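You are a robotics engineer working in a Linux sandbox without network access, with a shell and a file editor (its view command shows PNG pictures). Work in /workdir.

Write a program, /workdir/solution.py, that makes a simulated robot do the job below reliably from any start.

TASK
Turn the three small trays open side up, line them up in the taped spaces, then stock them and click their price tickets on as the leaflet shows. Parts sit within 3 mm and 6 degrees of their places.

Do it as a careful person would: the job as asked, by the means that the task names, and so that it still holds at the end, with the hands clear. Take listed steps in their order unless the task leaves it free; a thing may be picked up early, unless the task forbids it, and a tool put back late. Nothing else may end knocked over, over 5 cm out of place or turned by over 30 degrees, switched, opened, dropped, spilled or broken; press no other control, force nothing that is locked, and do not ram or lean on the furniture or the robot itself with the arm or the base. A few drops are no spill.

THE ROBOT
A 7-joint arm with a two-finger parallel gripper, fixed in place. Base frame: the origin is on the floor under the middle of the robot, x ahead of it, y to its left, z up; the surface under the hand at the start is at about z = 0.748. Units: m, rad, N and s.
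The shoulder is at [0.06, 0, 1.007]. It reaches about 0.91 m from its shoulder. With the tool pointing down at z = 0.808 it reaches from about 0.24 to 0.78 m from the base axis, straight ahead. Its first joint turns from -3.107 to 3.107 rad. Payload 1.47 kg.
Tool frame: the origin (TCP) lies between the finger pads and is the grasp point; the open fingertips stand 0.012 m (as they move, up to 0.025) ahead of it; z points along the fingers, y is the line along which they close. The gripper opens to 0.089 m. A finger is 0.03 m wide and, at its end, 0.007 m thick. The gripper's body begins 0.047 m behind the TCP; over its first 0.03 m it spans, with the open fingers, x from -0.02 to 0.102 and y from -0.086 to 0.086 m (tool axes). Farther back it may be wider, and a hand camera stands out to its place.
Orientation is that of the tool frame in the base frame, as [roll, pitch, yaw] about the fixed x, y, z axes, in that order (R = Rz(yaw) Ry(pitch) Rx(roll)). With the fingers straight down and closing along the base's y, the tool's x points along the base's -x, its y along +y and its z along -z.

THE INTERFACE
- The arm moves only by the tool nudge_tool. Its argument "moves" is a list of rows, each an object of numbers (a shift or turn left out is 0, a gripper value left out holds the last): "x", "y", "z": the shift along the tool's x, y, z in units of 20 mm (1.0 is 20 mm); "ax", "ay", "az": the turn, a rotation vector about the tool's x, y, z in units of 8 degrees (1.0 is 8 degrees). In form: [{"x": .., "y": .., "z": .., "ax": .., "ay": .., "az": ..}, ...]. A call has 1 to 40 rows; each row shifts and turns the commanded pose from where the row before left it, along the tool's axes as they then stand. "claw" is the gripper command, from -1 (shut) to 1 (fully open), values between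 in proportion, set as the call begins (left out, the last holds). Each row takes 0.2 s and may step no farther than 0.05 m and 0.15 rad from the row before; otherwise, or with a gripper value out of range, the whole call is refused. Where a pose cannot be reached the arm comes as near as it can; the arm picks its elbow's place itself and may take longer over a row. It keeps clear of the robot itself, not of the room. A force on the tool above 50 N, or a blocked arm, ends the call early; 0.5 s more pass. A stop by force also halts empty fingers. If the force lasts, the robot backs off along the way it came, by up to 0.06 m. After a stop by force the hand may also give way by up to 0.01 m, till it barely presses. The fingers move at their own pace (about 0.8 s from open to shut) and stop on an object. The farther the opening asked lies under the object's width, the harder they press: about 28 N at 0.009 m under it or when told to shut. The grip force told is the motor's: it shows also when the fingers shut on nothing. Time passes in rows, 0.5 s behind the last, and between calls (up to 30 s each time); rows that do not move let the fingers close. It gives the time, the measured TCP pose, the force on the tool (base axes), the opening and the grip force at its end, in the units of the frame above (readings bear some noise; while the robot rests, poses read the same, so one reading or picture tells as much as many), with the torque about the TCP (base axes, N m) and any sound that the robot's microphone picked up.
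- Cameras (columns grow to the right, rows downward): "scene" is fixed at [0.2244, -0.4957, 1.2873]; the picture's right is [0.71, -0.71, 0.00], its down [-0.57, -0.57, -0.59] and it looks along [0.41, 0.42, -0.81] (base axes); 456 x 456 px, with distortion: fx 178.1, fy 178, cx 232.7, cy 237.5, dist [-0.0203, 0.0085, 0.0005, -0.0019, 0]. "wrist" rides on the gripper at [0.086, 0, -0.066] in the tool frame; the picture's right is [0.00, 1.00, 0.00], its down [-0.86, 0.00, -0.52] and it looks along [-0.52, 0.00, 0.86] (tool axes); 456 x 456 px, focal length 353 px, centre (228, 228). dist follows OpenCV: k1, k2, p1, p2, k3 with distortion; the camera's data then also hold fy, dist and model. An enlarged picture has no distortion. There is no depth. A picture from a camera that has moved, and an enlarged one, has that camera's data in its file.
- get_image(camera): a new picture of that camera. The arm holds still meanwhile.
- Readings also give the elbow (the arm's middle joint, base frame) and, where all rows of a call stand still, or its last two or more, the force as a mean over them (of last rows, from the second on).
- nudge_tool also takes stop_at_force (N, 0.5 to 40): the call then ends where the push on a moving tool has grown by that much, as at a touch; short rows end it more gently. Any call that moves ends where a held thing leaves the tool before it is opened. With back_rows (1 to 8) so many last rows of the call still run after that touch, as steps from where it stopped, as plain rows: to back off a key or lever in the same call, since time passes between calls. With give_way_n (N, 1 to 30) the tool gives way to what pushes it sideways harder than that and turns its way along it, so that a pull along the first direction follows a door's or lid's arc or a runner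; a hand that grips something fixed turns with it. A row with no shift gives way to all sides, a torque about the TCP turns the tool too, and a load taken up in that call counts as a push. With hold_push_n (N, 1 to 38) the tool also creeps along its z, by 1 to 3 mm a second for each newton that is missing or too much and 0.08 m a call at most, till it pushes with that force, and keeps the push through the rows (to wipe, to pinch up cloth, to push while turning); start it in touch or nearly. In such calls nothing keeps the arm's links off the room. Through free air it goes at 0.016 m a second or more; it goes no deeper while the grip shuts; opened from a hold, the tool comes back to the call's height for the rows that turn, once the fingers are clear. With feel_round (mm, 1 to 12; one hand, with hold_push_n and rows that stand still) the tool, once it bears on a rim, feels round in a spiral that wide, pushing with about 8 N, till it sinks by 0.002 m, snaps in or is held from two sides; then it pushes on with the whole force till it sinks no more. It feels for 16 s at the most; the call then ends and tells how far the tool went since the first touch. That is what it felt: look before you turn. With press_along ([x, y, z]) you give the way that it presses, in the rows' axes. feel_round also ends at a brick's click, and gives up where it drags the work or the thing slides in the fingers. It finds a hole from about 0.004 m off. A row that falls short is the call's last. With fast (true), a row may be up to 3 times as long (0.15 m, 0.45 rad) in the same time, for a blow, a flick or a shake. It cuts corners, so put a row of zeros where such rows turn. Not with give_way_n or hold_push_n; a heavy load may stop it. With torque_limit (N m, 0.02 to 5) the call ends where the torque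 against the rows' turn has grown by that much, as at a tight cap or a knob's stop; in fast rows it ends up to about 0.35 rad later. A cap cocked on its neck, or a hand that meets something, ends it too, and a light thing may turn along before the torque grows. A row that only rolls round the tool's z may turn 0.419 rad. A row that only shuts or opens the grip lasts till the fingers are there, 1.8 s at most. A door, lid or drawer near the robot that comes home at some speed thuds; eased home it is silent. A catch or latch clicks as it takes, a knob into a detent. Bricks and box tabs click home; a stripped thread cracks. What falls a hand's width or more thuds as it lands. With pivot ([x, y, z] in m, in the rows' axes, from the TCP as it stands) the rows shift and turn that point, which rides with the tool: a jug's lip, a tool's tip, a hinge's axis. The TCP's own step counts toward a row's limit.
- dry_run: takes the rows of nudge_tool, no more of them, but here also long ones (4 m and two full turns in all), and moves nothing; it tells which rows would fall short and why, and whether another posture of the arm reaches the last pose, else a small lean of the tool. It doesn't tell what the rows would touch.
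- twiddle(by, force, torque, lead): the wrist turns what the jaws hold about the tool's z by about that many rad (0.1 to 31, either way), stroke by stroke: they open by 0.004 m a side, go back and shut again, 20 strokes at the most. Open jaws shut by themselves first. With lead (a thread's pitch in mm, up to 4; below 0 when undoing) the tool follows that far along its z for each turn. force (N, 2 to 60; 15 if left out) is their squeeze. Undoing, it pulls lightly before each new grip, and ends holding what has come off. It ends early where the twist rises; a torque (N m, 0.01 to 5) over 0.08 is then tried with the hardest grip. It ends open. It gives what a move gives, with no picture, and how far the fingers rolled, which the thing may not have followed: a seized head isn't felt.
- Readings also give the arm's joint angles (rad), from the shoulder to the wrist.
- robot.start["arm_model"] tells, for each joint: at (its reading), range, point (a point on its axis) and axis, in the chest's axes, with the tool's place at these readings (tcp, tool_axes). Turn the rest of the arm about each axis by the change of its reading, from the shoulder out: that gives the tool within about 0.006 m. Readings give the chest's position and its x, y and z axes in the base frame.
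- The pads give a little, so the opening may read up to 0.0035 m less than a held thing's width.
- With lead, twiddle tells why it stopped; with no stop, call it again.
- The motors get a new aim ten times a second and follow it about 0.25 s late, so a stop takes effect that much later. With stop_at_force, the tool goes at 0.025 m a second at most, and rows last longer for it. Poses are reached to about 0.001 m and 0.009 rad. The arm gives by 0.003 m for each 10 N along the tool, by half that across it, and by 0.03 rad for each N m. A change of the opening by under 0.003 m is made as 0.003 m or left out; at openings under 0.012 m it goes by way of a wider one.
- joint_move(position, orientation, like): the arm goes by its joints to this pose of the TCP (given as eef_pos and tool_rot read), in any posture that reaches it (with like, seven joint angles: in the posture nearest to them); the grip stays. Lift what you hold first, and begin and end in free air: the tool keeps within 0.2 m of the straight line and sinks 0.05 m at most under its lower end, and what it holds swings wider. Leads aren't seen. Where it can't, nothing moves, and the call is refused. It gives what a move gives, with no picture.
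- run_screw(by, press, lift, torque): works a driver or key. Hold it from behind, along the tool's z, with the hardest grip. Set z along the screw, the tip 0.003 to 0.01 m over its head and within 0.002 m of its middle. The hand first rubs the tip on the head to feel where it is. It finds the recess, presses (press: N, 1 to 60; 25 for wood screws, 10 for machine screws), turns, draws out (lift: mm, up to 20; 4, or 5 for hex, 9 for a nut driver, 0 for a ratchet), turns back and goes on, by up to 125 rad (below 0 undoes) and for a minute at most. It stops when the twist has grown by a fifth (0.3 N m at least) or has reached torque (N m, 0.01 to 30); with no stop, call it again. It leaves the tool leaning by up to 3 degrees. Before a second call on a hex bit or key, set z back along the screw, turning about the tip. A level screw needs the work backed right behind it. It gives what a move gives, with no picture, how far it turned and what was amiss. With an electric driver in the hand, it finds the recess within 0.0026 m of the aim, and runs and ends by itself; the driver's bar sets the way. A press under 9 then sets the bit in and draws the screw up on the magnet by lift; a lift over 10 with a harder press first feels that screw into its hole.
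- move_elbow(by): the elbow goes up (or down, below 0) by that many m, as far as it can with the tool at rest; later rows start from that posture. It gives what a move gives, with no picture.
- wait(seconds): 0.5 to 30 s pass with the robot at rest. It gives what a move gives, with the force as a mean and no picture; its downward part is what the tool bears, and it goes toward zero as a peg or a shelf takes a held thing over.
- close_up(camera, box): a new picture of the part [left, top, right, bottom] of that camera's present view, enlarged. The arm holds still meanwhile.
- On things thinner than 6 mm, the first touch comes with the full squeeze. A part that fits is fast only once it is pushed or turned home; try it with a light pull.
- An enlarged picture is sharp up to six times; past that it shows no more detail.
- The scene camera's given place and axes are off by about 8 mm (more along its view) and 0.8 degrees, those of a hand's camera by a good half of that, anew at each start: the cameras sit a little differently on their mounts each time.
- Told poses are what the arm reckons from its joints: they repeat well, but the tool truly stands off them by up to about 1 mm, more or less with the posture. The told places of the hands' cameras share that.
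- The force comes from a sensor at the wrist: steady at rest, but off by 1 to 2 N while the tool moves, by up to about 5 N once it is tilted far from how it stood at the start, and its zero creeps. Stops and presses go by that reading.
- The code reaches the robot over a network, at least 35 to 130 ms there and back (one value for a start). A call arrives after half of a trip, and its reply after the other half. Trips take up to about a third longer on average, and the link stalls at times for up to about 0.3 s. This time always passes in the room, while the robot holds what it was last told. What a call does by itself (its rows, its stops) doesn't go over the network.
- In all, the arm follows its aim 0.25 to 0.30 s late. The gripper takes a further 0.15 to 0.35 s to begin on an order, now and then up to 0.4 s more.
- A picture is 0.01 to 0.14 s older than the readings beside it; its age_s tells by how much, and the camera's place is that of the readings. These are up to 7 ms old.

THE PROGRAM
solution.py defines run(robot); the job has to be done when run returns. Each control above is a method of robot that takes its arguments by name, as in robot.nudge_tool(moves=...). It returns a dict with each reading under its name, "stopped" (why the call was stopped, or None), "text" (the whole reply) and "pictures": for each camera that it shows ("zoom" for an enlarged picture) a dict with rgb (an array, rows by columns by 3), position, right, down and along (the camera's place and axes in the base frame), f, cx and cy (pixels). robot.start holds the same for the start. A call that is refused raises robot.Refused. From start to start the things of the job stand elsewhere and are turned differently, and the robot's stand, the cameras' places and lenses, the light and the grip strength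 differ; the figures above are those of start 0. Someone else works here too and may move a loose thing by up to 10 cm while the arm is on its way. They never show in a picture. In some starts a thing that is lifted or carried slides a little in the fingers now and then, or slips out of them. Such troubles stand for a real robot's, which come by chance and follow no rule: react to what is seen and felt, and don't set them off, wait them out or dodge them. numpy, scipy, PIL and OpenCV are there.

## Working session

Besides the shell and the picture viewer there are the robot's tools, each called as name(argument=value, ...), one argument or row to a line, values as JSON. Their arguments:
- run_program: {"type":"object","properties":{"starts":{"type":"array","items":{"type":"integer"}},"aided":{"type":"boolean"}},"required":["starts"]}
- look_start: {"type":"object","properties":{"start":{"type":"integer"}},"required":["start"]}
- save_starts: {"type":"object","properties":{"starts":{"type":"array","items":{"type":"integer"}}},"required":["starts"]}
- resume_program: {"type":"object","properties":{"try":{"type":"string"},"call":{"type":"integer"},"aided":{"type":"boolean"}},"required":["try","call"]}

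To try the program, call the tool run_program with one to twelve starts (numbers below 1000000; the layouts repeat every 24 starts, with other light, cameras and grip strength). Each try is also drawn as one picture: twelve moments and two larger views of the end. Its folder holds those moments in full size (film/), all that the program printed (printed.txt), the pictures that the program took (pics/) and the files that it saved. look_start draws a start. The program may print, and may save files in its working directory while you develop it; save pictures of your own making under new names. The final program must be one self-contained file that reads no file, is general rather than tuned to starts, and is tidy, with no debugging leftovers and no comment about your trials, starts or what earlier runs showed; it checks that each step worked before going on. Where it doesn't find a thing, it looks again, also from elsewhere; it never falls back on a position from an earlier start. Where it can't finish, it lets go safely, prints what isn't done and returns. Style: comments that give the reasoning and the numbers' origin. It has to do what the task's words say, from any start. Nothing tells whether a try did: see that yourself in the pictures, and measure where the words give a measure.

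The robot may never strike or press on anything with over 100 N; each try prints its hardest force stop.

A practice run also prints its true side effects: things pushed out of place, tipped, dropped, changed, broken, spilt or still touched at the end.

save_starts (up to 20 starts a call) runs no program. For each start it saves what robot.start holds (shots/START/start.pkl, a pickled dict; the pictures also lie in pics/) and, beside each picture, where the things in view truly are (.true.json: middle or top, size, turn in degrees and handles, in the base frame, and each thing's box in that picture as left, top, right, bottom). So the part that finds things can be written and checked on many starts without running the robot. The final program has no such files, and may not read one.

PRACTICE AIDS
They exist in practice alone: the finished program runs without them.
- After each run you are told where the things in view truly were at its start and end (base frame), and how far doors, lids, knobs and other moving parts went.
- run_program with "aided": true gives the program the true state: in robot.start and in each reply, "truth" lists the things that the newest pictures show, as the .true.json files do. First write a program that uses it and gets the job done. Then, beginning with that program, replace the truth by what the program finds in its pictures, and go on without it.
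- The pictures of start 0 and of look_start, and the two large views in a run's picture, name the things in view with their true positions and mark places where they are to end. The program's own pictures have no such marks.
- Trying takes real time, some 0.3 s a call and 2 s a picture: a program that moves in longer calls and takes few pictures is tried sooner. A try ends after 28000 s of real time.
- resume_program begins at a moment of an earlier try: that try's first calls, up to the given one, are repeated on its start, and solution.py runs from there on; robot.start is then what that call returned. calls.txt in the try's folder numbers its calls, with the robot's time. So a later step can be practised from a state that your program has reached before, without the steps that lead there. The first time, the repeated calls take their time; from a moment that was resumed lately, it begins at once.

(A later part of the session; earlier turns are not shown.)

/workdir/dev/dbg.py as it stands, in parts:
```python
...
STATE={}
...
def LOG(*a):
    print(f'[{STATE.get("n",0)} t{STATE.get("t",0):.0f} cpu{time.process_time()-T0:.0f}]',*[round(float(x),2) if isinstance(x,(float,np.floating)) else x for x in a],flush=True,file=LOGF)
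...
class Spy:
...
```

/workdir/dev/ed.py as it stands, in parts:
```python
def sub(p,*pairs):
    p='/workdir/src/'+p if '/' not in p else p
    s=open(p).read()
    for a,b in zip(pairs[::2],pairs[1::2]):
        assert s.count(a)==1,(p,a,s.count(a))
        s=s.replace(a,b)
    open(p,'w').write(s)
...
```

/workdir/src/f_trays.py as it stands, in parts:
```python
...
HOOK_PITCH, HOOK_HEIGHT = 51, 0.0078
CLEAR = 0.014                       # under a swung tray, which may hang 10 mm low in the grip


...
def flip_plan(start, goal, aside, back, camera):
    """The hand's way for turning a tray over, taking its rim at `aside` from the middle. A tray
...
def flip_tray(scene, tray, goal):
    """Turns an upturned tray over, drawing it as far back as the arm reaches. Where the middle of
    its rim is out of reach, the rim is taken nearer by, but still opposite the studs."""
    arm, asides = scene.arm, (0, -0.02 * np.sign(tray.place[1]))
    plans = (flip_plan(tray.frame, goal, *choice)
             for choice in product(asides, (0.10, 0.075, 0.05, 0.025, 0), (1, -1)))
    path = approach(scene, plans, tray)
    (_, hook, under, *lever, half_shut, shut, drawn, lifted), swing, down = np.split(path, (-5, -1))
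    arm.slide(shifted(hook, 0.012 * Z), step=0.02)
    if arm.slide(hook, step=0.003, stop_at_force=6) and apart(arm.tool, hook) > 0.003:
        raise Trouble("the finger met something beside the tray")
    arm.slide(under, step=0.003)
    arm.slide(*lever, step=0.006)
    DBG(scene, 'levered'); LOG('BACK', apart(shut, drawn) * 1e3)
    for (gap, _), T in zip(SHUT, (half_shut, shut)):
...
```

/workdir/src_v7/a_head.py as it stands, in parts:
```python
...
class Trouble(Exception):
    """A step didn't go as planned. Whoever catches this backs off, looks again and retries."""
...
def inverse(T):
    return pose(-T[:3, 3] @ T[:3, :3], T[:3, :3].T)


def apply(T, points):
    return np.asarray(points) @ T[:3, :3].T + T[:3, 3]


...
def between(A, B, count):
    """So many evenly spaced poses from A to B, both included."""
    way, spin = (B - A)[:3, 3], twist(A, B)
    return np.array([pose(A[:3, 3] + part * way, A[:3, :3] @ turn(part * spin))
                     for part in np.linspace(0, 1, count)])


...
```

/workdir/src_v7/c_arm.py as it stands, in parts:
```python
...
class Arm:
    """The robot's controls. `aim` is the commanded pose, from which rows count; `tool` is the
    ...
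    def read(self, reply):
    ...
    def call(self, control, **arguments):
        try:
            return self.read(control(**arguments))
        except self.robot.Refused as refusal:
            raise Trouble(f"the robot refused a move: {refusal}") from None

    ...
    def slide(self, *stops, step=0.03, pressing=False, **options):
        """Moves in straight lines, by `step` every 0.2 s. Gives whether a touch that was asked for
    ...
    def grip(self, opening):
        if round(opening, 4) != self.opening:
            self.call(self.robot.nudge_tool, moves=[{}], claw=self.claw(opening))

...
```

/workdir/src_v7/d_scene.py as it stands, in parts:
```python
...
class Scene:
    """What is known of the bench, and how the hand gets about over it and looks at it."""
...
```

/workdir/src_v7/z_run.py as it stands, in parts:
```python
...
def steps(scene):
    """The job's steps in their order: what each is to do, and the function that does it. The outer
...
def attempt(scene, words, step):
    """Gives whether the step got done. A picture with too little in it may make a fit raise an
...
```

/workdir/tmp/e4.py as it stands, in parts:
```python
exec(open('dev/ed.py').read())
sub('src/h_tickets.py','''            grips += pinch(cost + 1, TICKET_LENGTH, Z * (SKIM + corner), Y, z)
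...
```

```bash
cd /workdir; python - <<'E'
exec(open('dev/ed.py').read())
sub('src/f_trays.py','''CLEAR = 0.014                       # under a swung tray, which may hang 10 mm low in the grip
''','''CLEAR = 0.010                       # under a tray that is swung over; it may hang 5 mm low
''','''    plans = (flip_plan(tray.frame, goal, *choice)
             for choice in product(asides, (0.10, 0.075, 0.05, 0.025, 0), (1, -1)))
''','''    plans = (flip_plan(tray.frame, goal, *choice)
             for choice in product(asides, np.linspace(0.1, 0, 11), (1, -1)))
''')
E
cat > dev/x30.py <<'E'
# flips only; each tray is let go once on the way
_DBG=DBG
def DBG(scene,tag,half=60):
    _DBG(scene,tag,half); a=scene.arm
    if tag=='lifted':
        k=round(float(apply(inverse(scene.plate),a.tool[:3,3])[1])/0.238)
        if ('k',k) not in STATE:
            STATE['k',k]=1; rng=np.random.default_rng(int(a.tool[0,3]*1e7)); how=rng.choice([0,0,0,1,2])
            if how:
                f=sys._getframe(1).f_locals; a.slide(*f['swing'][:how],step=0.012) if how==1 else a.slide(between(f['lifted'],f['swing'][0],3)[1],step=0.012)
            a.grip(rng.choice([0.012,0.03])); a.call(a.robot.wait,seconds=1.0); r=a.robot.get_image(camera='scene')
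            L=[x for x in r.get('truth') or [] if 'tray' in x['name']]
            x=L and min(L,key=lambda x:abs(x['centre'][1]-a.tool[1,3]))
            LOG('INJECT',k,how,a.opening*1e3,x and apply(inverse(scene.plate),x['centre'])*1e3,x and (x.get('tilt'),x['yaw']))
            raise Trouble('injected')
def run(robot):
    scene=Scene(Arm(Spy(robot))); left=steps(scene)
    while not left[0][0].startswith('stock'):
        globals()['TRIES']=4
        if not attempt(scene,*left.pop(0)): return
E
dev/build.sh dev/x30.py
```

```text
(no output)
```

run_program(
  starts=[120,123,124,125,127,131,136,137,138,139],
  aided=true,
)

```text
start 120: the program ran to its end; ended at 366 s after 221 calls; force stops 0; side effects: none; picture: runs/063_start120/film.png
truly, at the start (base frame, m): 
truly, at the end (base frame, m): small basket tray middle [0.401, 0.132, 0.786], turned -90.0 degrees; small basket tray middle [0.401, -0.105, 0.786], turned -90.0 degrees; small basket tray middle [0.4, -0.342, 0.786], turned -90.0 degrees; dish bar pack middle [0.615, 0.092, 0.76], turned -3.0 degrees; dish bar pack middle [0.614, -0.008, 0.76], turned 1.0 degrees; dish bar pack middle [0.615, -0.071, 0.76], turned -5.0 degrees; scrub pad pack middle [0.605, -0.15, 0.767], turned 4.0 degrees; scrub pad pack middle [0.6, -0.224, 0.767], turned 5.0 degrees; scrub pad pack middle [0.699, -0.475, 0.767], turned -5.0 degrees; laundry bar pack middle [0.65, 0.4, 0.763], turned 10.0 degrees; laundry bar pack middle [0.498, 0.409, 0.763], turned -82.0 degrees; laundry bar pack middle [0.681, 0.233, 0.763], turned 21.0 degrees; price ticket middle [0.587, -0.591, 0.747], turned 171.0 degrees; price ticket middle [0.544, -0.409, 0.747], turned 94.0 degrees; price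 ticket middle [0.668, -0.372, 0.747], turned 29.0 degrees
Trying to turn the tray for the yellow cartons: injected.
Trying to turn the tray for the green cartons: injected.
Trying to turn the tray for the blue cartons: injected.

start 123: the program ran to its end; ended at 326 s after 192 calls; force stops 0; side effects: none; picture: runs/063_start123/film.png
truly, at the start (base frame, m): 
truly, at the end (base frame, m): small basket tray middle [0.45, 0.185, 0.786], turned -90.0 degrees; small basket tray middle [0.449, -0.054, 0.786], turned -90.0 degrees; small basket tray middle [0.449, -0.292, 0.786], turned -90.0 degrees; dish bar pack middle [0.66, 0.12, 0.76], turned 1.0 degrees; dish bar pack middle [0.654, 0.045, 0.76], turned 6.0 degrees; dish bar pack middle [0.646, -0.022, 0.76], turned 0.0 degrees; scrub pad pack middle [0.642, -0.098, 0.767], turned -1.0 degrees; scrub pad pack middle [0.636, -0.18, 0.767], turned -9.0 degrees; scrub pad pack middle [0.653, -0.252, 0.767], turned 3.0 degrees; laundry bar pack middle [0.717, 0.314, 0.763], turned 50.0 degrees; laundry bar pack middle [0.609, 0.425, 0.763], turned -4.0 degrees; laundry bar pack middle [0.7, 0.201, 0.763], turned 179.0 degrees; price ticket middle [0.806, -0.338, 0.747], turned -169.0 degrees; price ticket middle [0.742, -0.465, 0.747], turned 103.0 degrees; price ticket middle [0.658, -0.356, 0.747], turned 140.0 degrees
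Trying to turn the tray for the yellow cartons: injected.
Trying to turn the tray for the green cartons: injected.
Trying to turn the tray for the blue cartons: injected.

start 124: the program ran to its end; ended at 413 s after 264 calls; force stops 0; side effects: none; picture: runs/063_start124/film.png
truly, at the start (base frame, m): 
truly, at the end (base frame, m): small basket tray middle [0.401, 0.334, 0.786], turned -90.0 degrees; small basket tray middle [0.401, 0.095, 0.786], turned -90.0 degrees; small basket tray middle [0.401, -0.144, 0.786], turned -90.0 degrees; dish bar pack middle [0.609, 0.327, 0.76], turned 25.0 degrees; dish bar pack middle [0.596, 0.207, 0.76], turned -5.0 degrees; dish bar pack middle [0.613, 0.109, 0.76], turned 0.0 degrees; scrub pad pack middle [0.606, 0.034, 0.767], turned 6.0 degrees; scrub pad pack middle [0.6, -0.044, 0.767], turned 2.0 degrees; scrub pad pack middle [0.579, -0.18, 0.767], turned -87.0 degrees; laundry bar pack middle [0.601, 0.549, 0.763], turned 158.0 degrees; laundry bar pack middle [0.689, 0.437, 0.763], turned -99.0 degrees; laundry bar pack middle [0.591, 0.436, 0.763], turned 76.0 degrees; price ticket middle [0.654, -0.3, 0.747], turned 148.0 degrees; price ticket middle [0.679, -0.196, 0.747], turned 39.0 degrees; price ticket middle [0.476, -0.427, 0.747], turned -15.0 degrees
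Trying to turn the tray for the yellow cartons: injected.
Trying to turn the tray for the green cartons: injected.
Trying to turn the tray for the blue cartons: injected.

start 125: the program ran to its end; ended at 400 s after 248 calls; force stops 0; side effects: none; picture: runs/063_start125/film.png
truly, at the start (base frame, m): 
truly, at the end (base frame, m): small basket tray middle [0.4, 0.082, 0.786], turned -90.0 degrees; small basket tray middle [0.4, -0.155, 0.786], turned -90.0 degrees; small basket tray middle [0.401, -0.394, 0.786], turned -90.0 degrees; dish bar pack middle [0.615, 0.031, 0.76], turned 13.0 degrees; dish bar pack middle [0.594, -0.051, 0.76], turned 2.0 degrees; dish bar pack middle [0.628, -0.125, 0.76], turned -7.0 degrees; scrub pad pack middle [0.593, -0.203, 0.767], turned -4.0 degrees; scrub pad pack middle [0.604, -0.279, 0.767], turned -8.0 degrees; scrub pad pack middle [0.621, -0.352, 0.767], turned -2.0 degrees; laundry bar pack middle [0.599, 0.327, 0.763], turned -157.0 degrees; laundry bar pack middle [0.693, 0.239, 0.763], turned 97.0 degrees; laundry bar pack middle [0.591, 0.164, 0.763], turned 92.0 degrees; price ticket middle [0.565, -0.433, 0.747], turned 73.0 degrees; price ticket middle [0.639, -0.617, 0.747], turned 8.0 degrees; price ticket middle [0.667, -0.488, 0.747], turned 51.0 degrees
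Trying to turn the tray for the yellow cartons: injected.
Trying to turn the tray for the green cartons: injected.
Trying to turn the tray for the blue cartons: injected.

start 127: the program ran to its end; ended at 379 s after 233 calls; force stops 0; side effects: none; picture: runs/063_start127/film.png
truly, at the start (base frame, m): 
truly, at the end (base frame, m): small basket tray middle [0.45, 0.134, 0.786], turned -90.0 degrees; small basket tray middle [0.45, -0.104, 0.786], turned -90.0 degrees; small basket tray middle [0.449, -0.344, 0.786], turned -90.0 degrees; dish bar pack middle [0.634, 0.07, 0.76], turned -4.0 degrees; dish bar pack middle [0.645, 0.002, 0.76], turned -2.0 degrees; dish bar pack middle [0.638, -0.079, 0.76], turned 9.0 degrees; scrub pad pack middle [0.66, -0.157, 0.767], turned -4.0 degrees; scrub pad pack middle [0.658, -0.237, 0.767], turned 0.0 degrees; scrub pad pack middle [0.663, -0.323, 0.767], turned -15.0 degrees; laundry bar pack middle [0.669, 0.367, 0.763], turned -84.0 degrees; laundry bar pack middle [0.654, 0.263, 0.763], turned 177.0 degrees; laundry bar pack middle [0.647, 0.152, 0.763], turned -17.0 degrees; price ticket middle [0.635, -0.578, 0.747], turned 71.0 degrees; price ticket middle [0.644, -0.404, 0.747], turned 174.0 degrees; price ticket middle [0.713, -0.475, 0.747], turned -168.0 degrees
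Trying to turn the tray for the yellow cartons: injected.
Trying to turn the tray for the green cartons: injected.
Trying to turn the tray for the blue cartons: injected.
Trying to line up the tray for the green cartons: the fingers missed the tray's wall.

start 131: the program ran to its end; ended at 321 s after 200 calls; force stops 0; side effects: none; picture: runs/063_start131/film.png
truly, at the start (base frame, m): 
truly, at the end (base frame, m): small basket tray middle [0.45, 0.233, 0.786], turned -90.0 degrees; small basket tray middle [0.451, -0.005, 0.786], turned -90.0 degrees; small basket tray middle [0.45, -0.243, 0.786], turned -90.0 degrees; dish bar pack middle [0.66, 0.183, 0.76], turned 0.0 degrees; dish bar pack middle [0.642, 0.088, 0.76], turned 6.0 degrees; dish bar pack middle [0.647, 0.022, 0.76], turned 0.0 degrees; scrub pad pack middle [0.642, -0.046, 0.767], turned 15.0 degrees; scrub pad pack middle [0.65, -0.123, 0.767], turned 3.0 degrees; scrub pad pack middle [0.637, -0.203, 0.767], turned 7.0 degrees; laundry bar pack middle [0.669, 0.455, 0.763], turned -173.0 degrees; laundry bar pack middle [0.724, 0.337, 0.763], turned -26.0 degrees; laundry bar pack middle [0.695, 0.252, 0.763], turned 12.0 degrees; price ticket middle [0.442, -0.5, 0.747], turned 153.0 degrees; price ticket middle [0.674, -0.519, 0.747], turned 108.0 degrees; price ticket middle [0.625, -0.375, 0.747], turned -165.0 degrees
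Trying to turn the tray for the yellow cartons: injected.
Trying to turn the tray for the green cartons: injected.
Trying to turn the tray for the blue cartons: injected.

start 136: the program ran to its end; ended at 337 s after 206 calls; force stops 0; side effects: none; picture: runs/063_start136/film.png
truly, at the start (base frame, m): 
truly, at the end (base frame, m): small basket tray middle [0.399, 0.433, 0.786], turned -90.0 degrees; small basket tray middle [0.399, 0.195, 0.786], turned -90.0 degrees; small basket tray middle [0.4, -0.043, 0.786], turned -90.0 degrees; dish bar pack middle [0.617, 0.382, 0.76], turned -7.0 degrees; dish bar pack middle [0.596, 0.302, 0.76], turned 6.0 degrees; dish bar pack middle [0.628, 0.232, 0.76], turned -2.0 degrees; scrub pad pack middle [0.615, 0.121, 0.767], turned 6.0 degrees; scrub pad pack middle [0.681, -0.086, 0.767], turned -169.0 degrees; scrub pad pack middle [0.577, -0.046, 0.767], turned -113.0 degrees; laundry bar pack middle [0.581, 0.564, 0.763], turned -122.0 degrees; laundry bar pack middle [0.721, 0.57, 0.763], turned -90.0 degrees; laundry bar pack middle [0.61, 0.459, 0.763], turned 0.0 degrees; price ticket middle [0.722, -0.231, 0.747], turned 0.0 degrees; price ticket middle [0.574, -0.165, 0.747], turned -110.0 degrees; price ticket middle [0.605, -0.327, 0.747], turned 100.0 degrees
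Trying to turn the tray for the yellow cartons: injected.
Trying to turn the tray for the green cartons: injected.
Trying to turn the tray for the blue cartons: injected.

start 137: the program ran to its end; ended at 347 s after 205 calls; force stops 0; side effects: none; picture: runs/063_start137/film.png
truly, at the start (base frame, m): 
truly, at the end (base frame, m): small basket tray middle [0.45, 0.183, 0.786], turned -90.0 degrees; small basket tray middle [0.45, -0.055, 0.786], turned -90.0 degrees; small basket tray middle [0.45, -0.293, 0.786], turned -90.0 degrees; dish bar pack middle [0.65, 0.116, 0.76], turned 179.0 degrees; dish bar pack middle [0.645, 0.052, 0.76], turned -2.0 degrees; dish bar pack middle [0.65, -0.01, 0.76], turned -2.0 degrees; scrub pad pack middle [0.672, -0.073, 0.767], turned 6.0 degrees; scrub pad pack middle [0.725, -0.373, 0.767], turned 86.0 degrees; scrub pad pack middle [0.626, -0.298, 0.767], turned 77.0 degrees; laundry bar pack middle [0.672, 0.416, 0.763], turned 11.0 degrees; laundry bar pack middle [0.684, 0.289, 0.763], turned -7.0 degrees; laundry bar pack middle [0.732, 0.184, 0.763], turned 0.0 degrees; price ticket middle [0.641, -0.169, 0.747], turned -1.0 degrees; price ticket middle [0.632, -0.413, 0.747], turned -50.0 degrees; price ticket middle [0.62, -0.55, 0.747], turned 60.0 degrees
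Trying to turn the tray for the yellow cartons: injected.
Trying to turn the tray for the green cartons: injected.
Trying to turn the tray for the blue cartons: injected.

start 138: the program ran to its end; ended at 383 s after 232 calls; force stops 0; side effects: none; picture: runs/063_start138/film.png
truly, at the start (base frame, m): 
truly, at the end (base frame, m): small basket tray middle [0.499, 0.183, 0.786], turned -90.0 degrees; small basket tray middle [0.5, -0.055, 0.786], turned -90.0 degrees; small basket tray middle [0.5, -0.291, 0.786], turned -90.0 degrees; dish bar pack middle [0.685, 0.116, 0.76], turned -7.0 degrees; dish bar pack middle [0.701, 0.043, 0.76], turned -7.0 degrees; dish bar pack middle [0.709, -0.029, 0.76], turned -1.0 degrees; scrub pad pack middle [0.687, -0.111, 0.767], turned -10.0 degrees; scrub pad pack middle [0.69, -0.19, 0.767], turned -7.0 degrees; scrub pad pack middle [0.698, -0.253, 0.767], turned 0.0 degrees; laundry bar pack middle [0.696, 0.47, 0.763], turned -77.0 degrees; laundry bar pack middle [0.74, 0.285, 0.763], turned -11.0 degrees; laundry bar pack middle [0.712, 0.207, 0.763], turned 6.0 degrees; price ticket middle [0.674, -0.312, 0.747], turned -175.0 degrees; price ticket middle [0.654, -0.42, 0.747], turned 83.0 degrees; price ticket middle [0.82, -0.405, 0.747], turned -83.0 degrees
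Trying to turn the tray for the yellow cartons: injected.
Trying to turn the tray for the green cartons: injected.
Trying to turn the tray for the blue cartons: injected.

start 139: the program ran to its end; ended at 353 s after 212 calls; force stops 0; side effects: none; picture: runs/063_start139/film.png
truly, at the start (base frame, m): 
truly, at the end (base frame, m): small basket tray middle [0.451, 0.133, 0.786], turned -90.0 degrees; small basket tray middle [0.451, -0.105, 0.786], turned -90.0 degrees; small basket tray middle [0.451, -0.343, 0.786], turned -90.0 degrees; dish bar pack middle [0.643, 0.098, 0.76], turned 17.0 degrees; dish bar pack middle [0.665, -0.002, 0.76], turned -21.0 degrees; dish bar pack middle [0.664, -0.081, 0.76], turned 2.0 degrees; scrub pad pack middle [0.659, -0.157, 0.767], turned -19.0 degrees; scrub pad pack middle [0.668, -0.232, 0.767], turned -7.0 degrees; scrub pad pack middle [0.651, -0.333, 0.767], turned -167.0 degrees; laundry bar pack middle [0.57, 0.417, 0.763], turned 88.0 degrees; laundry bar pack middle [0.634, 0.287, 0.763], turned 70.0 degrees; laundry bar pack middle [0.746, 0.261, 0.763], turned -123.0 degrees; price ticket middle [0.702, -0.443, 0.747], turned -86.0 degrees; price ticket middle [0.629, -0.597, 0.747], turned 79.0 degrees; price ticket middle [0.694, -0.521, 0.747], turned 104.0 degrees
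Trying to turn the tray for the yellow cartons: injected.
Trying to turn the tray for the green cartons: injected.
Trying to turn the tray for the blue cartons: injected.
```

```bash
cd /workdir; for d in runs/063_*; do echo $d; grep -h "BACK\|INJECT\|STOPPED\|PRINT\|SOUND\|seen .* up" $d/log.txt | grep -v injected | sed 's/^\[[^]]*\] //' | awk '/BACK/{printf "\n"} {printf "%s | ", $0}' | cut -c1-420; echo; done
```

```text
runs/063_start120

BACK 100.0 | INJECT 0 0 30.0 [] [] | seen yellow up [ -4.5 -17.6   0. ] -0.42 1.0 1 0.0 | 
BACK 100.0 | INJECT 1 0 12.0 [ 70.6 250.   91.1] (77, -91.0) | seen green up [-40.5  22.6   0. ] 22.12 0.99 1 0.0 | 
BACK 70.0 | INJECT -1 2 12.0 [  13.3 -246.1   72.1] (61, -90.0) | seen blue up [-48.3 -13.6   0. ] -2.99 1.0 1 0.0 | seen green up [-40.4  22.5   0. ] 22.12 1.0 1 0.0 | seen green up [ 1.3 -0.7  0. ] 0.12 1.0 1 0.0 | seen yellow up [ -4.9 -15.    0. ] -0.98 1.0 1 0.0 | seen yellow up [0.5 0.  0. ] 0.0 1.0 1 0.0 | seen blue up [-48.4 -14.7   0. ] -3.02 1.0 1 0.0 | seen blue up [-0.7  0.2  0. ] 0.13 1.0 1 0.0 | 

runs/063_start123

BACK 90.0 | INJECT 0 0 30.0 [] [] | seen yellow up [59.1  8.7  0. ] -8.85 1.0 1 0.0 | seen yellow up [59.1  8.8  0. ] -8.76 1.0 1 0.0 | 
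BACK 70.0 | INJECT 1 0 12.0 [ 42.2 249.7  92.9] (77, -90.0) | seen green up [-29.    9.3   0. ] -3.61 0.99 1 0.0 | 
BACK 50.0 | INJECT -1 1 12.0 [   7.4 -244.3   72.9] (59, -90.0) | seen blue up [ 3.4 -1.7  0. ] -0.44 0.86 1 0.0 | seen green up [-29.2   9.4   0. ] -3.61 0.99 1 0.0 | seen green up [0.3 0.6 0. ] -0.08 1.0 1 0.0 | seen yellow up [60.4  8.5  0. ] -8.71 0.99 1 0.0 | seen yellow up [-0.2 -0.   0. ] -0.05 0.96 1 0.0 | seen blue up [ 3.9 -1.9  0. ] -0.4 1.0 1 0.0 | seen blue up [-0.4  0.7  0. ] -0.25 1.0 1 0.0 | 

runs/063_start124

BACK 100.0 | INJECT 0 1 30.0 [-21.4   0.   29.9] (0, -90.0) | seen yellow up [-21.3  -0.3   0. ] -0.44 1.0 1 0.0 | 
BACK 70.0 | INJECT 1 0 30.0 [ 47.5 252.1  84.9] (77, -89.0) | seen green up [12.5 99.6  0. ] 10.74 1.0 1 0.0 | seen green up [12.5 99.4  0. ] 10.81 1.0 1 0.0 | 
BACK 100.0 | INJECT -1 0 30.0 [  77.8 -249.9   84.9] (77, -90.0) | SOUND ['thud'] | seen blue up [-47.1 -82.    0. ] -1.09 1.0 1 0.0 | seen blue up [-47.  -82.1   0. ] -1.1 1.0 1 0.0 | seen green up [12.6 99.8  0. ] 10.81 1.0 1 0.0 | seen green up [0.9 1.  0. ] 0.06 0.96 1 0.0 | seen yellow up [-21.4  -0.1   0. ] -0.4 1.0 1 0.0 | seen yellow up [0.8 0.2 0. ] -0.17 1.0 1 0.0 | seen blue up [-46.5 -82.    0. ] -1.04 1.

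runs/063_start125

BACK 100.0 | INJECT 0 0 30.0 [] [] | seen yellow up [ 43.4 -21.9   0. ] -4.34 1.0 1 0.0 | seen yellow up [ 44.1 -21.8   0. ] -4.31 1.0 1 0.0 | 
BACK 100.0 | INJECT 1 0 12.0 [] [] | seen green up [-30.1  22.8   0. ] 5.99 1.0 1 0.0 | 
BACK 50.0 | INJECT -1 0 30.0 [  24.9 -251.2   83. ] (77, -90.0) | seen blue up [ -6.3 -12.1   0. ] 0.85 1.0 1 0.0 | seen green up [-30.1  22.7   0. ] 6.1 1.0 1 0.0 | seen green up [ 0.4 -1.1  0. ] 0.16 1.0 1 0.0 | seen yellow up [ 43.4 -19.3   0. ] -4.3 1.0 1 0.0 | seen yellow up [0.3 0.3 0. ] 0.17 1.0 1 0.0 | seen blue up [ -6.3 -12.4   0. ] 0.96 0.94 1 0.0 | seen blue up [1.6 0.6 0. ] 0.32 1.0 1 0.0 | seen blue up 

runs/063_start127

BACK 80.0 | INJECT 0 0 12.0 [51.9  1.5 90.3] (77, -91.0) | seen yellow up [ -0.1 -17.    0. ] -7.08 1.0 1 0.0 | 
BACK 80.0 | INJECT 1 1 30.0 [-35.2 244.4  30.3] (0, -90.0) | seen green up [-35.3   4.3   0. ] 0.29 0.93 1 0.0 | 
BACK 20.0 | INJECT -1 1 12.0 [  -6.  -241.6   74.3] (67, -93.0) | seen blue up [-59.2  -1.2   3.7] -8.37 0.97 4 3.46 | seen green up [-35.3   4.3   0. ] 0.28 0.95 1 0.0 | PRINT Trying to line up the tray for the green cartons: the fingers missed the tray's wall. | seen green up [12.9 27.4  0. ] 0.55 0.82 4 0.0 | seen green up [13.1 27.8  0. ] 0.51 1.0 1 0.0 | seen green up [-1.2  0.9  0. ] -0.13 1.0 1 0.0 | seen yell

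runs/063_start131

BACK 90.0 | INJECT 0 1 12.0 [14.3 -0.3 30.7] (0, -90.0) | seen yellow up [14.7  0.5  0. ] 0.06 0.98 1 0.0 | seen yellow up [14.6 -0.2  0. ] 0.01 1.0 1 0.0 | 
BACK 70.0 | INJECT 1 0 30.0 [ 46.8 248.7  84.7] (77, -91.0) | seen green up [-10.1  27.3   0. ] 16.12 1.0 1 0.0 | 
BACK 70.0 | INJECT -1 1 12.0 [   8.8 -245.3   30.7] (0, -90.0) | seen blue up [ 8.5 -6.5  0. ] 0.46 0.85 1 0.0 | seen blue up [ 9.  -6.7  0. ] 0.55 1.0 1 0.0 | seen green up [-10.3  26.4   0. ] 16.01 1.0 1 0.0 | seen green up [ 0.4 -0.7  0. ] 0.09 0.99 1 0.0 | seen yellow up [13.1  0.7  0. ] -0.02 1.0 1 0.0 | seen yellow up [ 0.5 -0.7  0. ] -0.01 0.98 1 0.0 | seen blue up [ 8.6 -7.1  0. ] 0.54 1.0 1 0.0 | seen blue u

runs/063_start136

BACK 100.0 | INJECT 0 1 30.0 [] [] | seen yellow up [-20.3   4.1   0. ] -0.66 1.0 1 0.0 | 
BACK 30.0 | INJECT 1 0 12.0 [] [] | seen green up [-33.4  14.    0. ] -1.48 1.0 1 0.0 | 
BACK 100.0 | INJECT -1 0 12.0 [  71.  -249.3   92.2] (77, -89.0) | seen blue up [-25.2 -20.6   0. ] 1.28 0.98 1 0.0 | seen green up [-33.4  14.2   0. ] -1.47 1.0 1 0.0 | seen green up [-1.7 -0.1  0. ] 0.14 0.99 1 0.0 | seen green up [-0.7  0.1  0. ] 0.08 1.0 1 0.0 | seen yellow up [-21.2   4.8   0. ] -0.67 0.98 1 0.0 | seen yellow up [-1.6  0.2  0. ] -0.2 0.96 1 0.0 | seen blue up [-25.5 -18.9   0. ] 1.31 0.93 1 0.0 

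runs/063_start137

BACK 90.0 | INJECT 0 0 12.0 [61.5 -1.8 91.9] (77, -91.0) | seen yellow up [ 47.6 -35.8   0. ] 19.27 1.0 1 0.0 | seen yellow up [ 47.6 -35.8   0. ] 19.35 1.0 1 0.0 | 
BACK 80.0 | INJECT 1 2 12.0 [] [] | seen green up [-35.8   9.9   0. ] -0.38 0.92 1 0.0 | 
BACK 50.0 | INJECT -1 2 30.0 [ -43.4 -248.8   29.9] (0, -91.0) | seen blue up [-44.   -9.9   0. ] -0.62 1.0 1 0.0 | seen green up [-35.9  10.1   0. ] -0.41 0.96 1 0.0 | seen green up [0.4 0.1 0. ] 0.09 0.98 1 0.0 | seen yellow up [ 68.6 -15.3   0. ] 29.77 1.0 1 0.0 | seen yellow up [-0.3 -0.5  0. ] 0.3 0.9 1 0.0 | seen blue up [-43.6  -9.9   0. ] -0.59 1.0 1 0.0 | seen blue up [-0.4 -0.1  0. ] -0.01 0.86 1 0.0 | 

runs/063_start138

BACK 50.0 | INJECT 0 1 12.0 [ 7.6 -1.1 74. ] (64, -90.0) | seen yellow up [-34.9   1.4   0. ] -0.6 0.95 4 0.0 | 
BACK 30.0 | INJECT 1 1 30.0 [-12.5 241.9  73. ] (58, -90.0) | seen green up [-62.2   4.    3.7] 0.0 0.98 4 3.2 | 
BACK 0.0 | INJECT -1 2 30.0 [ -74.3 -247.1   34. ] (4, -89.0) | seen blue up [-77.   -9.    3.4] 0.57 0.97 4 4.08 | seen blue up [-76.8  -9.    3.4] 0.53 1.0 1 4.08 | seen green up [-62.2   3.9   3.7] 0.01 1.0 1 3.2 | seen green up [-0.7 -0.3  0. ] 0.18 1.0 1 0.0 | seen yellow up [-35.2   1.8   0. ] -0.52 0.98 1 0.0 | seen yellow up [-1.1 -1.4  0. ] -0.1 1.0 1 0.0 | seen yellow up [-0.1 -0.1  0. ] 0.12 1.0 1 0.0 | se

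runs/063_start139

BACK 80.0 | INJECT 0 0 30.0 [57.2 -1.6 82.8] (77, -89.0) | seen yellow up [ -5.1 -10.4   0. ] -20.23 0.98 4 0.0 | 
BACK 80.0 | INJECT 1 0 30.0 [ 50.1 249.4  80.8] (77, -90.0) | seen green up [ 2.4 -9.8  0. ] 8.69 0.96 1 0.0 | 
BACK 20.0 | INJECT -1 0 30.0 [  -3.7 -249.6   82.8] (77, -90.0) | seen blue up [ -53.3 -139.6    0. ] 14.92 1.0 1 0.0 | seen blue up [ -53.3 -139.3    0. ] 14.92 1.0 1 0.0 | seen green up [ 2.5 -9.9  0. ] 8.61 1.0 1 0.0 | seen green up [0.7 0.  0. ] 0.09 1.0 1 0.0 | seen yellow up [ -3.8 -13.6   0. ] -20.27 0.87 1 0.0 | seen yellow up [ 1.1 -0.2  0. ] -0.03 1.0 1 0.0 | seen blue up [ -53.5 -139.9    0. ] 14.86 1.0 1 
```

```bash
cd /workdir; cat src/g_cartons.py src/h_tickets.py; grep -n "INJECT\|PRINT\|MOVE\|DRAG\|examined" runs/057_start40/log.txt | tail -48 | cut -c1-230
```

```text
# --------------------------------------------------------------------------------- the cartons

SLOTS = (0, 1, -1)


def carton_grips(carton, tilts=range(-60, 61, 12), alongs=(0, 0.02, -0.02), quarters=0):
    """Across the carton from above (once it is rolled by so many quarter turns), 20 mm deep, or
    6.5 mm deep, with the thin fingertips alone, where it is tight. The hand may tilt along it."""
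    _, width, height = np.array(CARTON[carton.colour])[[0, 2, 1] if quarters % 2 else [0, 1, 2]]
    rolled, grips = turn(X * quarters * np.pi / 2), []
    for tilt, along, deep in product(tilts, alongs, (True, False)):
        z = turn(Y * tilt * DEG) @ -Z
        # A finger's rib begins 8 mm behind its tip and is 14 mm wide; it has to stay over the top.
        depth = 0.020 if deep else 0.008 * -z[2] - 0.007 * abs(z[0]) - 0.0015
        tip = np.array([along, 0, (height - depth) / 2]) + z * depth / 2 / max(-z[2], 0.5)
        if depth > 0:
            grips += pinch(abs(tilt) / 24 + 100 * abs(along) + 4 * (not deep), width,
                           carton.middle + rolled @ tip, rolled @ Y, rolled @ z)
    return grips


def slot(scene, colour, number):
    """A carton's place in its tray: halfway between where the tray is and where it should be."""
    tray, space = scene.all("tray", colour)[0], scene.space(colour)
    halfway = between(facing(tray.frame, space), space, 3)[1]
    return halfway @ pose((0, number * CARTON_PITCH, TRAY_FLOOR))


def move_toward(scene, carton, place, asides=(0,)):
    """A move that takes a carton to its place, or else to a free spot, from where it can be taken
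    from straight above and turned any way. Set down a little aside, it needs a second move."""
    grips, frames = carton_grips(carton), [place @ pose(aside * Y) for aside in asides]
    goals = [Goal(2.5 * bool(aside), replace(carton, frame=frame), frame)
             for aside, frame in zip(asides, frames)]
    return (plan_move(scene, carton, grips, goals)
            or plan_move(scene, carton, grips, free_goals(scene, carton, "up")))


def carton_at(scene, colour, frame):
    """The carton of that colour that is nearer to this place than to the next, or None."""
    return next((carton for carton in scene.all("carton", colour)
                 if near(carton.frame, frame, CARTON_PITCH / 2 - 0.002, 45)), None)


def fetch_carton(scene, colour, frame):
    """Brings the loose carton that is easiest to take, or gets it nearer to that."""
    def loose():
        placed = [carton_at(scene, colour, slot(scene, colour, number)) for number in SLOTS]
        return [carton for carton in scene.all("carton", colour) if carton not in placed]

    def move_of(carton):
        return move_toward(scene, carton, frame, (0, 0.004, -0.004))

    def effort(carton):
        move = move_of(carton)
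        if not move:
            return 100 + scene.whim()
        return move.cost + 10 * (scene.tray_at(move.goal.thing.place) is None)

    if not scene.search(colour, loose):
        raise Trouble(f"a {colour} carton isn't to be found")
    place = min(loose(), key=effort).place
    scene.look(place, 0.30)
    scene.make_sure([carton for carton in loose() if apart(carton.frame, pose(place)) < 0.04])
    carton = min(loose(), key=lambda carton: apart(carton.frame, pose(place)), default=None)
    if not carton or apart(carton.frame, pose(place)) > 0.04:
        scene.look(place, 0.45)
    elif carton.state == "up":
        advance(scene, carton, move_of(carton))


def stock_tray(scene, colour, allowed=0.0015):
    """Fills the middle place first, and puts a carton right before the next one stands beside it.
    A carton has to be within 3 mm and 6 degrees. The aim is half of that, with all print reading
    the same way; the leaflet doesn't ask for that, so it is given up if it takes too long."""
    for fussy in [True] * 12 + [False] * 8:
        clear_up(scene)
        line_up_tray(scene, colour, allowed + 0.0001)
        scene.make_sure(scene.inside(scene.all("tray", colour)[0]))
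        if any(thing.state == "askew" for thing in scene.loose()):
            continue
        frames = [slot(scene, colour, number) for number in SLOTS]
        places = [(frame, carton_at(scene, colour, frame)) for frame in frames]
        LOG('stock', colour, [((inverse(frame) @ carton.frame)[:2, 3] * 1e3, round(float(wrap(yaw_of(carton.frame) - yaw_of(frame)) / DEG), 1), round(carton.quality, 2)) for frame, carton in places if carton])
        wrong = [(frame, carton) for frame, carton in places
                 if not carton or not near(carton.frame, frame, allowed if fussy else 0.0022, 3)
                 or fussy and not same_way(carton.frame, frame)]
        if not wrong:
            return
        frame, carton = min(wrong, key=lambda place: place[1] is None)
        filled = Thing("carton", colour, "up", frame).solid
        if any(thing.solid.spacing(filled) < 0.002 for thing in scene.loose(carton)):
            make_room(scene, filled, 0.002, carton)
        elif carton:
            place = frame if fussy else facing(frame, carton.frame)
            advance(scene, carton, move_toward(scene, carton, place))
        else:
            fetch_carton(scene, colour, frame)
    raise Trouble(f"the {colour} cartons don't come to their places")

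# --------------------------------------------------------------------------------- the tickets

# A lying ticket is taken by its ends and stood up on the bench, then taken by the faces of its
# card and pressed on the studs. Its label is on the +x side of its body.
SKIM = 0.0015       # how near a fingertip's corner comes to the bench
FINGER_HALF = 0.015


def pressing_grips():
    """By the card's faces, with the fingertips on the foot: they can't slip under the push."""
    return pinch(0, CARD, Z * (FOOT_HEIGHT + 0.0008), X, -Z)


def raising_grips():
    """By the ends, from a slant, so that the hand leans the other way once the ticket stands. One
    corner of the fingertips skims the bench before, the other one after."""
    grips = []
    for tilt in (60, 52, 44, 36, 28):
        turned = turn(-Y * (np.pi / 2 + LYING - tilt * DEG))
        z, edge = turned @ -Z, turned @ X * FINGER_HALF
        height = SKIM + edge[2]
        lying_up = LAID[2, :3]
        x = (SKIM - LAID[2, 3] - lying_up @ (edge + height * Z)) / lying_up[0]
        grips += pinch(abs(tilt - 50) / 16, TICKET_LENGTH, np.array([x, 0, height]), Y, z)
    return grips


def standing_grips():
    """By the ends or across the card, low down; the higher ones are for tight places."""
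    grips = []
    for tilt, higher in product(np.arange(-60, 61, 15) * DEG, (0, 0.028)):
        cost, low = abs(tilt) * 2 + 100 * higher, SKIM + FINGER_HALF * abs(np.sin(tilt))
        grips += pinch(cost + 1, TICKET_LENGTH, Z * (low + higher), Y, turn(Y * tilt) @ -Z)
        for y in (0, 0.02, -0.02):
            tip = np.array([0, y, max(FOOT_HEIGHT + low, higher + 0.010)])
            grips += pinch(cost + 50 * abs(y), CARD, tip, X, turn(X * tilt) @ -Z)
    return grips


def lying_grips():
    """By the ends, or else across the foot."""
    grips = []
    for tilt in np.arange(-60, 61, 15) * DEG:
        cost, corner = abs(tilt) * 2, FINGER_HALF * abs(np.sin(tilt))
        z = turn(Y * tilt) @ -Z @ LAID[:3, :3]
        for shift in (0, 0.008, 0.016, 0.024):
            # Unshifted, the fingertips' lower corner goes under the foot.
            tip = (shift - 0.017 - 0.012 * np.sign(tilt) * np.cos(tilt), 0, SKIM + corner)
            grips += pinch(cost + 100 * shift, TICKET_LENGTH, apply(inverse(LAID), tip), Y, z)
        for y, clear in product((0, 0.02, -0.02), (SKIM, 2 * SKIM)):
            tip = np.array([-CARD / 2 - clear - corner, y, FOOT_HEIGHT / 2])
            grips += pinch(cost + 1000 * clear + 50 * abs(y), FOOT_HEIGHT, tip, Z,
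                           turn(Z * tilt) @ X)
    return grips


def standing_goals(scene, ticket):
    """On a free spot. It may be let go leaning: it falls back on its foot from up to 30 degrees."""
    edge = X * FOOT_WIDTH / 2
    return [Goal(goal.cost + lean / 10, goal.thing, goal.body @ about(edge, Y * lean * DEG))
            for goal in free_goals(scene, ticket, "up") for lean in (0, 7, 14)]


def studs(scene, colour):
    """The frame of a ticket that is clicked on, with its label to the shopper."""
    return scene.space(colour) @ flat(STUD_X, 0, 0, np.pi)


def see_ticket(scene, colour):
    """Finds a ticket and examines it, which tells how it lies or which way it faces."""
    def known():
        return max(scene.all("ticket", colour), key=lambda ticket: ticket.quality, default=None)

    if not scene.search(colour, known):
        raise Trouble(f"the {colour} ticket isn't to be found")
    place = known().place
    scene.look(place, 0.28)
    ticket = known() and scene.examine(colour, known().place, known())
    if not ticket or ticket.kind != "ticket":
        scene.look(place, 0.45)
        raise Trouble(f"the {colour} ticket isn't where it was")
    for double in set(scene.all("ticket", colour)) - {ticket}:      # there is only one
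        scene.renew(double, None)
    return ticket


def stand_ticket(scene, ticket):
    """Stands a ticket where it can be taken by its faces. If one move can't do that, it is first
    laid where and how the hand can stand it up."""
    can_press = can_take(scene, pressing_grips(), ticket)
    can_raise = can_take(scene, raising_grips(), ticket)
    plan = partial(plan_move, scene, ticket)
    if ticket.state == "up":
        move = plan(standing_grips(), free_goals(scene, ticket, "up"), can_press)
    else:
        move = (plan(raising_grips(), standing_goals(scene, ticket), can_press)
                or plan(lying_grips(), free_goals(scene, ticket, "lying"), can_raise))
    advance(scene, ticket, move)


def push_on(arm, seat, free):
    """Pushes the held ticket down, 4 N harder with each step, until it snaps (at about 22 N). The
    aim yields to side forces, so the studs' chamfers lead it. Gives whether it is on the studs:
    there it sinks to 1.2 mm over its seat, while on top of them it stays at 7 mm."""
    for _ in range(20):
        push, entered = arm.force - free, (arm.tool - seat)[2, 3] < 0.0035
        LOG('press', (arm.tool - seat)[:3, 3] * 1e3, arm.force, arm.heard)
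        if push[2] > (33 if entered else 10):
            break
        last = arm.heard == "snap"
        arm.slide(shifted(arm.aim, push * (1.2e-4, 1.2e-4, 0) - 0.0015 * Z), pressing=True)
        if last:
            break
    return entered


def feel_seat(arm, seat):
    """The tool's pose with the held ticket on its studs, allowing for how far that has slid down
    in the fingers. Set down 8 mm aside, the ticket touches the studs' tops 7 mm over its seat."""
    aside = seat @ pose(0.008 * X)
    arm.slide(shifted(aside, 0.025 * Z))
    if not arm.slide(shifted(aside, 0.002 * Z), step=0.002, stop_at_force=3) or not arm.holding:
        raise Trouble("the ticket hasn't touched its studs")
    LOG('feel', (arm.tool - seat)[:3, 3] * 1e3, arm.force)
    seat = shifted(seat, Z * ((arm.tool - seat)[2, 3] - 0.007))
    arm.slide(shifted(aside, 0.025 * Z), shifted(seat, 0.045 * Z))
    return seat


def click(scene, move):
    """Presses the held ticket on its studs, and tries it with a pull of 4 to 8 N (it comes off at
    17 N). Its place in the hand is less sure along the card than across."""
    arm = scene.arm
    seat = feel_seat(arm, move.put.path[-1])
    for along, across in ((0, 0), (2, 0), (-2, 0), (0, 2), (0, -2), (4, 0), (-4, 0)):
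        above = shifted(seat @ pose((along / 1000, across / 1000, 0)), (STUD_HEIGHT + 0.003) * Z)
        if arm.slide(above, step=0.005, stop_at_force=6):
            raise Trouble(f"the {move.thing} has slid in the fingers")
        free = arm.force
        arm.slide(shifted(above, -0.005 * Z), step=0.002, stop_at_force=8)
        if push_on(arm, seat, free):
            break
        arm.slide(shifted(arm.tool, 0.004 * Z), pressing=True)
    else:
        raise Trouble(f"the {move.thing} doesn't find its studs")
    seated = arm.tool
    arm.slide(seated, shifted(seated, 0.003 * Z), step=0.005, pressing=True)
    LOG('pull', (seated - seat)[:3, 3] * 1e3, (arm.tool - seated)[:3, 3] * 1e3, arm.force, arm.heard)
    if (arm.tool - seated)[2, 3] > 0.001:
        raise Trouble(f"the {move.thing} hasn't clicked on")
    arm.slide(seated)
    let_go(scene, move)
    scene.clicked.add(move.thing.colour)


def fit_ticket(scene, colour):
    seat = studs(scene, colour)
    for _ in range(10):
        clear_up(scene)
        ticket = see_ticket(scene, colour)
        if ticket.state == "askew":
            continue
        if (colour in scene.clicked and ticket.state == "up" and near(ticket.frame, seat, 0.003, 3)
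                and same_way(ticket.frame, seat)):
            return
        scene.clicked.discard(colour)
        seated = replace(ticket, state="up", frame=seat)
        if any(thing.solid.spacing(seated.solid) < 0.02 for thing in scene.loose(ticket)):
            make_room(scene, seated.solid, 0.02, ticket)
            continue
        goal = Goal(0, seated, seat)
        move = ticket.state == "up" and plan_move(scene, ticket, pressing_grips(), [goal])
        if move:
            carry(scene, move, click)
        else:
            stand_ticket(scene, ticket)
    raise Trouble(f"the {colour} ticket doesn't come on its studs")


362:[1363 t2075 cpu112] PRINT Trying to click the green ticket on: stopped in row 5: the held thing left the tool; the commanded pose is now the measured one.
366:[1387 t2112 cpu119] examined green ticket up 0.65 [-106.1  214.7    0. ] z [0. 0. 1.] x [-1.  0.  0.]
369:[1404 t2140 cpu125] examined green ticket up 0.79 [-106.3  214.2    0. ] z [0. 0. 1.] x [-1.   0.1  0. ]
370:[1404 t2140 cpu125] MOVE ticket green up -> up cost 4.72 grip 0.74 tilt 0.0 0.0 open 7.6 28.0 rooms 2.82 1.02 from [-106.3  214.2    0. ] to [-125.  238.    0.]
393:[1458 t2219 cpu132] examined green ticket up 0.77 [-125.6  237.9    0. ] z [0. 0. 1.] x [-1. -0.  0.]
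397:[1474 t2246 cpu139] examined yellow ticket lying 0.79 [ 173.4 -359.1  -16. ] z [-0.9  0.3 -0.2] x [ 0.2 -0.1 -1. ]
398:[1474 t2246 cpu139] MOVE ticket yellow lying -> lying cost 0.3 grip 0.0 tilt 0.0 0.0 open 88.7 88.7 rooms 0.15 0.02 from [ 173.4 -359.1  -16. ] to [ 170. -400.  -16.]
404:[1500 t2290 cpu140] examined yellow ticket lying 0.88 [ 170.8 -400.2  -16. ] z [-0.8  0.5 -0.2] x [ 0.2 -0.1 -1. ]
405:[1500 t2290 cpu141] MOVE ticket yellow lying -> up cost 6.82 grip 1.38 tilt 28.0 66.31 open 88.7 88.7 rooms 0.17 0.45 from [ 170.8 -400.2  -16. ] to [-110. -510.  -16.]
411:[1532 t2338 cpu141] examined yellow ticket up 0.89 [-109.8 -512.1  -16. ] z [0. 0. 1.] x [ 1. -0.  0.]
412:[1532 t2338 cpu141] MOVE ticket yellow up -> up cost 2.6 grip 0.0 tilt 0.0 0.0 open 28.0 28.0 rooms 1.24 1.36 from [-109.8 -512.1  -16. ] to [-125.    0.    0.]
416:[1554 t2370 cpu142] INJECT yellow ticket [-121.7  -22.4  120. ]
417:[1555 t2371 cpu142] PRINT Trying to click the yellow ticket on: injected drop.
421:[1579 t2408 cpu148] examined yellow ticket up 0.74 [-111.3  -31.4    0. ] z [0. 0. 1.] x [-1.  -0.1  0. ]
424:[1593 t2428 cpu154] examined yellow ticket up 0.74 [-112.3  -31.3    0. ] z [0. 0. 1.] x [-1.  -0.1  0. ]
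425:[1593 t2428 cpu154] MOVE ticket yellow up -> up cost 4.39 grip 0.03 tilt 0.0 0.0 open 28.0 28.0 rooms 2.93 1.24 from [-112.3  -31.3    0. ] to [-125.    0.    0.]
446:[1645 t2504 cpu160] examined yellow ticket askew 0.84 [-126.4    0.1    4. ] z [0.1 0.  1. ] x [ 1.   0.  -0.1]
447:[1645 t2504 cpu165] MOVE ticket yellow askew -> up cost 1.14 grip 0.0 tilt 20.68 20.0 open 28.0 28.0 rooms 0.11 0.1 from [-126.4    0.1    4. ] to [170.  -0. -16.]
455:[1681 t2567 cpu172] examined yellow ticket up 0.65 [169.4   1.2 -16. ] z [0. 0. 1.] x [-0.9  0.5  0. ]
457:[1691 t2585 cpu172] examined yellow ticket up 0.88 [169.5   0.6 -16. ] z [0. 0. 1.] x [-0.9  0.5  0. ]
458:[1691 t2585 cpu172] MOVE ticket yellow up -> up cost 2.36 grip 0.0 tilt 0.0 0.0 open 28.0 28.0 rooms 1.06 1.3 from [169.5   0.6 -16. ] to [-125.    0.    0.]
462:[1707 t2607 cpu172] INJECT yellow ticket [-70.8   2.  117.6]
463:[1708 t2608 cpu172] PRINT Trying to click the yellow ticket on: injected drop.
468:[1731 t2640 cpu177] examined yellow ticket askew 0.78 [-58.8   1.1   0.8] z [ 0. -0.  1.] x [ 1.  0. -0.]
469:[1731 t2640 cpu178] MOVE carton yellow up -> up cost 3.58 grip 0.08 tilt 0.0 0.0 open 43.6 64.0 rooms 2.84 0.07 from [-1.7 55.3  3. ] to [170.  -0. -16.]
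471:[1738 t2658 cpu178] PRINT Trying to click the yellow ticket on: the fingers met something at the yellow carton.
477:[1753 t2679 cpu178] examined yellow carton up 0.92 [-1.4 55.9  3. ] z [0. 0. 1.] x [ 1. -0.  0.]
478:[1753 t2679 cpu179] MOVE carton yellow up -> up cost 3.4 grip 0.24 tilt 0.0 0.0 open 43.6 64.0 rooms 2.49 0.07 from [-1.4 55.9  3. ] to [170.  -0. -16.]
480:[1759 t2692 cpu180] PRINT Trying to click the yellow ticket on: the fingers met something at the yellow carton.
484:[1772 t2710 cpu180] examined yellow carton up 0.97 [-0.1 56.   3. ] z [0. 0. 1.] x [ 1. -0.  0.]
485:[1772 t2710 cpu181] MOVE carton yellow up -> up cost 3.37 grip 0.31 tilt 0.0 0.0 open 43.6 64.0 rooms 2.27 0.13 from [-0.1 56.   3. ] to [170.  -0. -16.]
487:[1777 t2719 cpu181] PRINT Trying to click the yellow ticket on: the fingers met something at the yellow carton.
492:[1804 t2763 cpu184] examined yellow carton up 0.74 [ 0.3 55.5  3. ] z [0. 0. 1.] x [ 1. -0.  0.]
493:[1804 t2763 cpu185] MOVE carton yellow up -> up cost 4.34 grip 0.88 tilt 0.0 0.0 open 43.6 64.0 rooms 2.59 0.23 from [ 0.3 55.5  3. ] to [170.  -0. -16.]
495:[1809 t2775 cpu185] PRINT Trying to click the yellow ticket on: the fingers met something at the yellow carton.
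499:[1825 t2801 cpu186] examined yellow carton up 0.97 [ 0.6 55.3  3. ] z [0. 0. 1.] x [ 1. -0.  0.]
500:[1825 t2801 cpu187] MOVE carton yellow up -> up cost 4.4 grip 1.03 tilt 0.0 0.0 open 43.6 64.0 rooms 2.57 0.08 from [ 0.6 55.3  3. ] to [170. -40. -16.]
502:[1830 t2810 cpu187] PRINT Trying to click the yellow ticket on: the fingers met something at the yellow carton.
506:[1845 t2834 cpu187] examined yellow carton up 0.97 [ 0.6 55.6  3. ] z [0. 0. 1.] x [ 1. -0.  0.]
507:[1845 t2834 cpu189] MOVE carton yellow up -> up cost 4.49 grip 1.05 tilt 12.0 12.0 open 43.6 64.0 rooms 2.5 0.15 from [ 0.6 55.6  3. ] to [170.  40. -16.]
509:[1850 t2843 cpu189] PRINT Trying to click the yellow ticket on: the fingers met something at the yellow carton.
515:[1868 t2871 cpu189] examined yellow carton up 0.95 [ 0.7 55.6  3. ] z [0. 0. 1.] x [ 1. -0.  0.]
516:[1868 t2871 cpu190] MOVE carton yellow up -> up cost 4.06 grip 0.32 tilt 0.0 0.0 open 43.6 64.0 rooms 2.75 0.11 from [ 0.7 55.6  3. ] to [205.  -0. -16.]
518:[1877 t2889 cpu190] PRINT Trying to click the yellow ticket on: the fingers met something at the yellow carton.
522:[1892 t2914 cpu190] examined yellow carton up 0.92 [ 0.9 55.8  3. ] z [0. 0. 1.] x [ 1. -0.  0.]
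523:[1892 t2914 cpu191] MOVE carton yellow up -> up cost 3.48 grip 0.13 tilt 0.0 0.0 open 43.6 64.0 rooms 2.54 0.09 from [ 0.9 55.8  3. ] to [170.  -0. -16.]
525:[1900 t2929 cpu191] PRINT Trying to click the yellow ticket on: the fingers met something at the yellow carton.
526:[1902 t2933 cpu191] PRINT Not done: click the yellow ticket on; click the blue ticket on; check the green cartons and their tray; check the yellow cartons and their tray; check the blue cartons and their tray.
```

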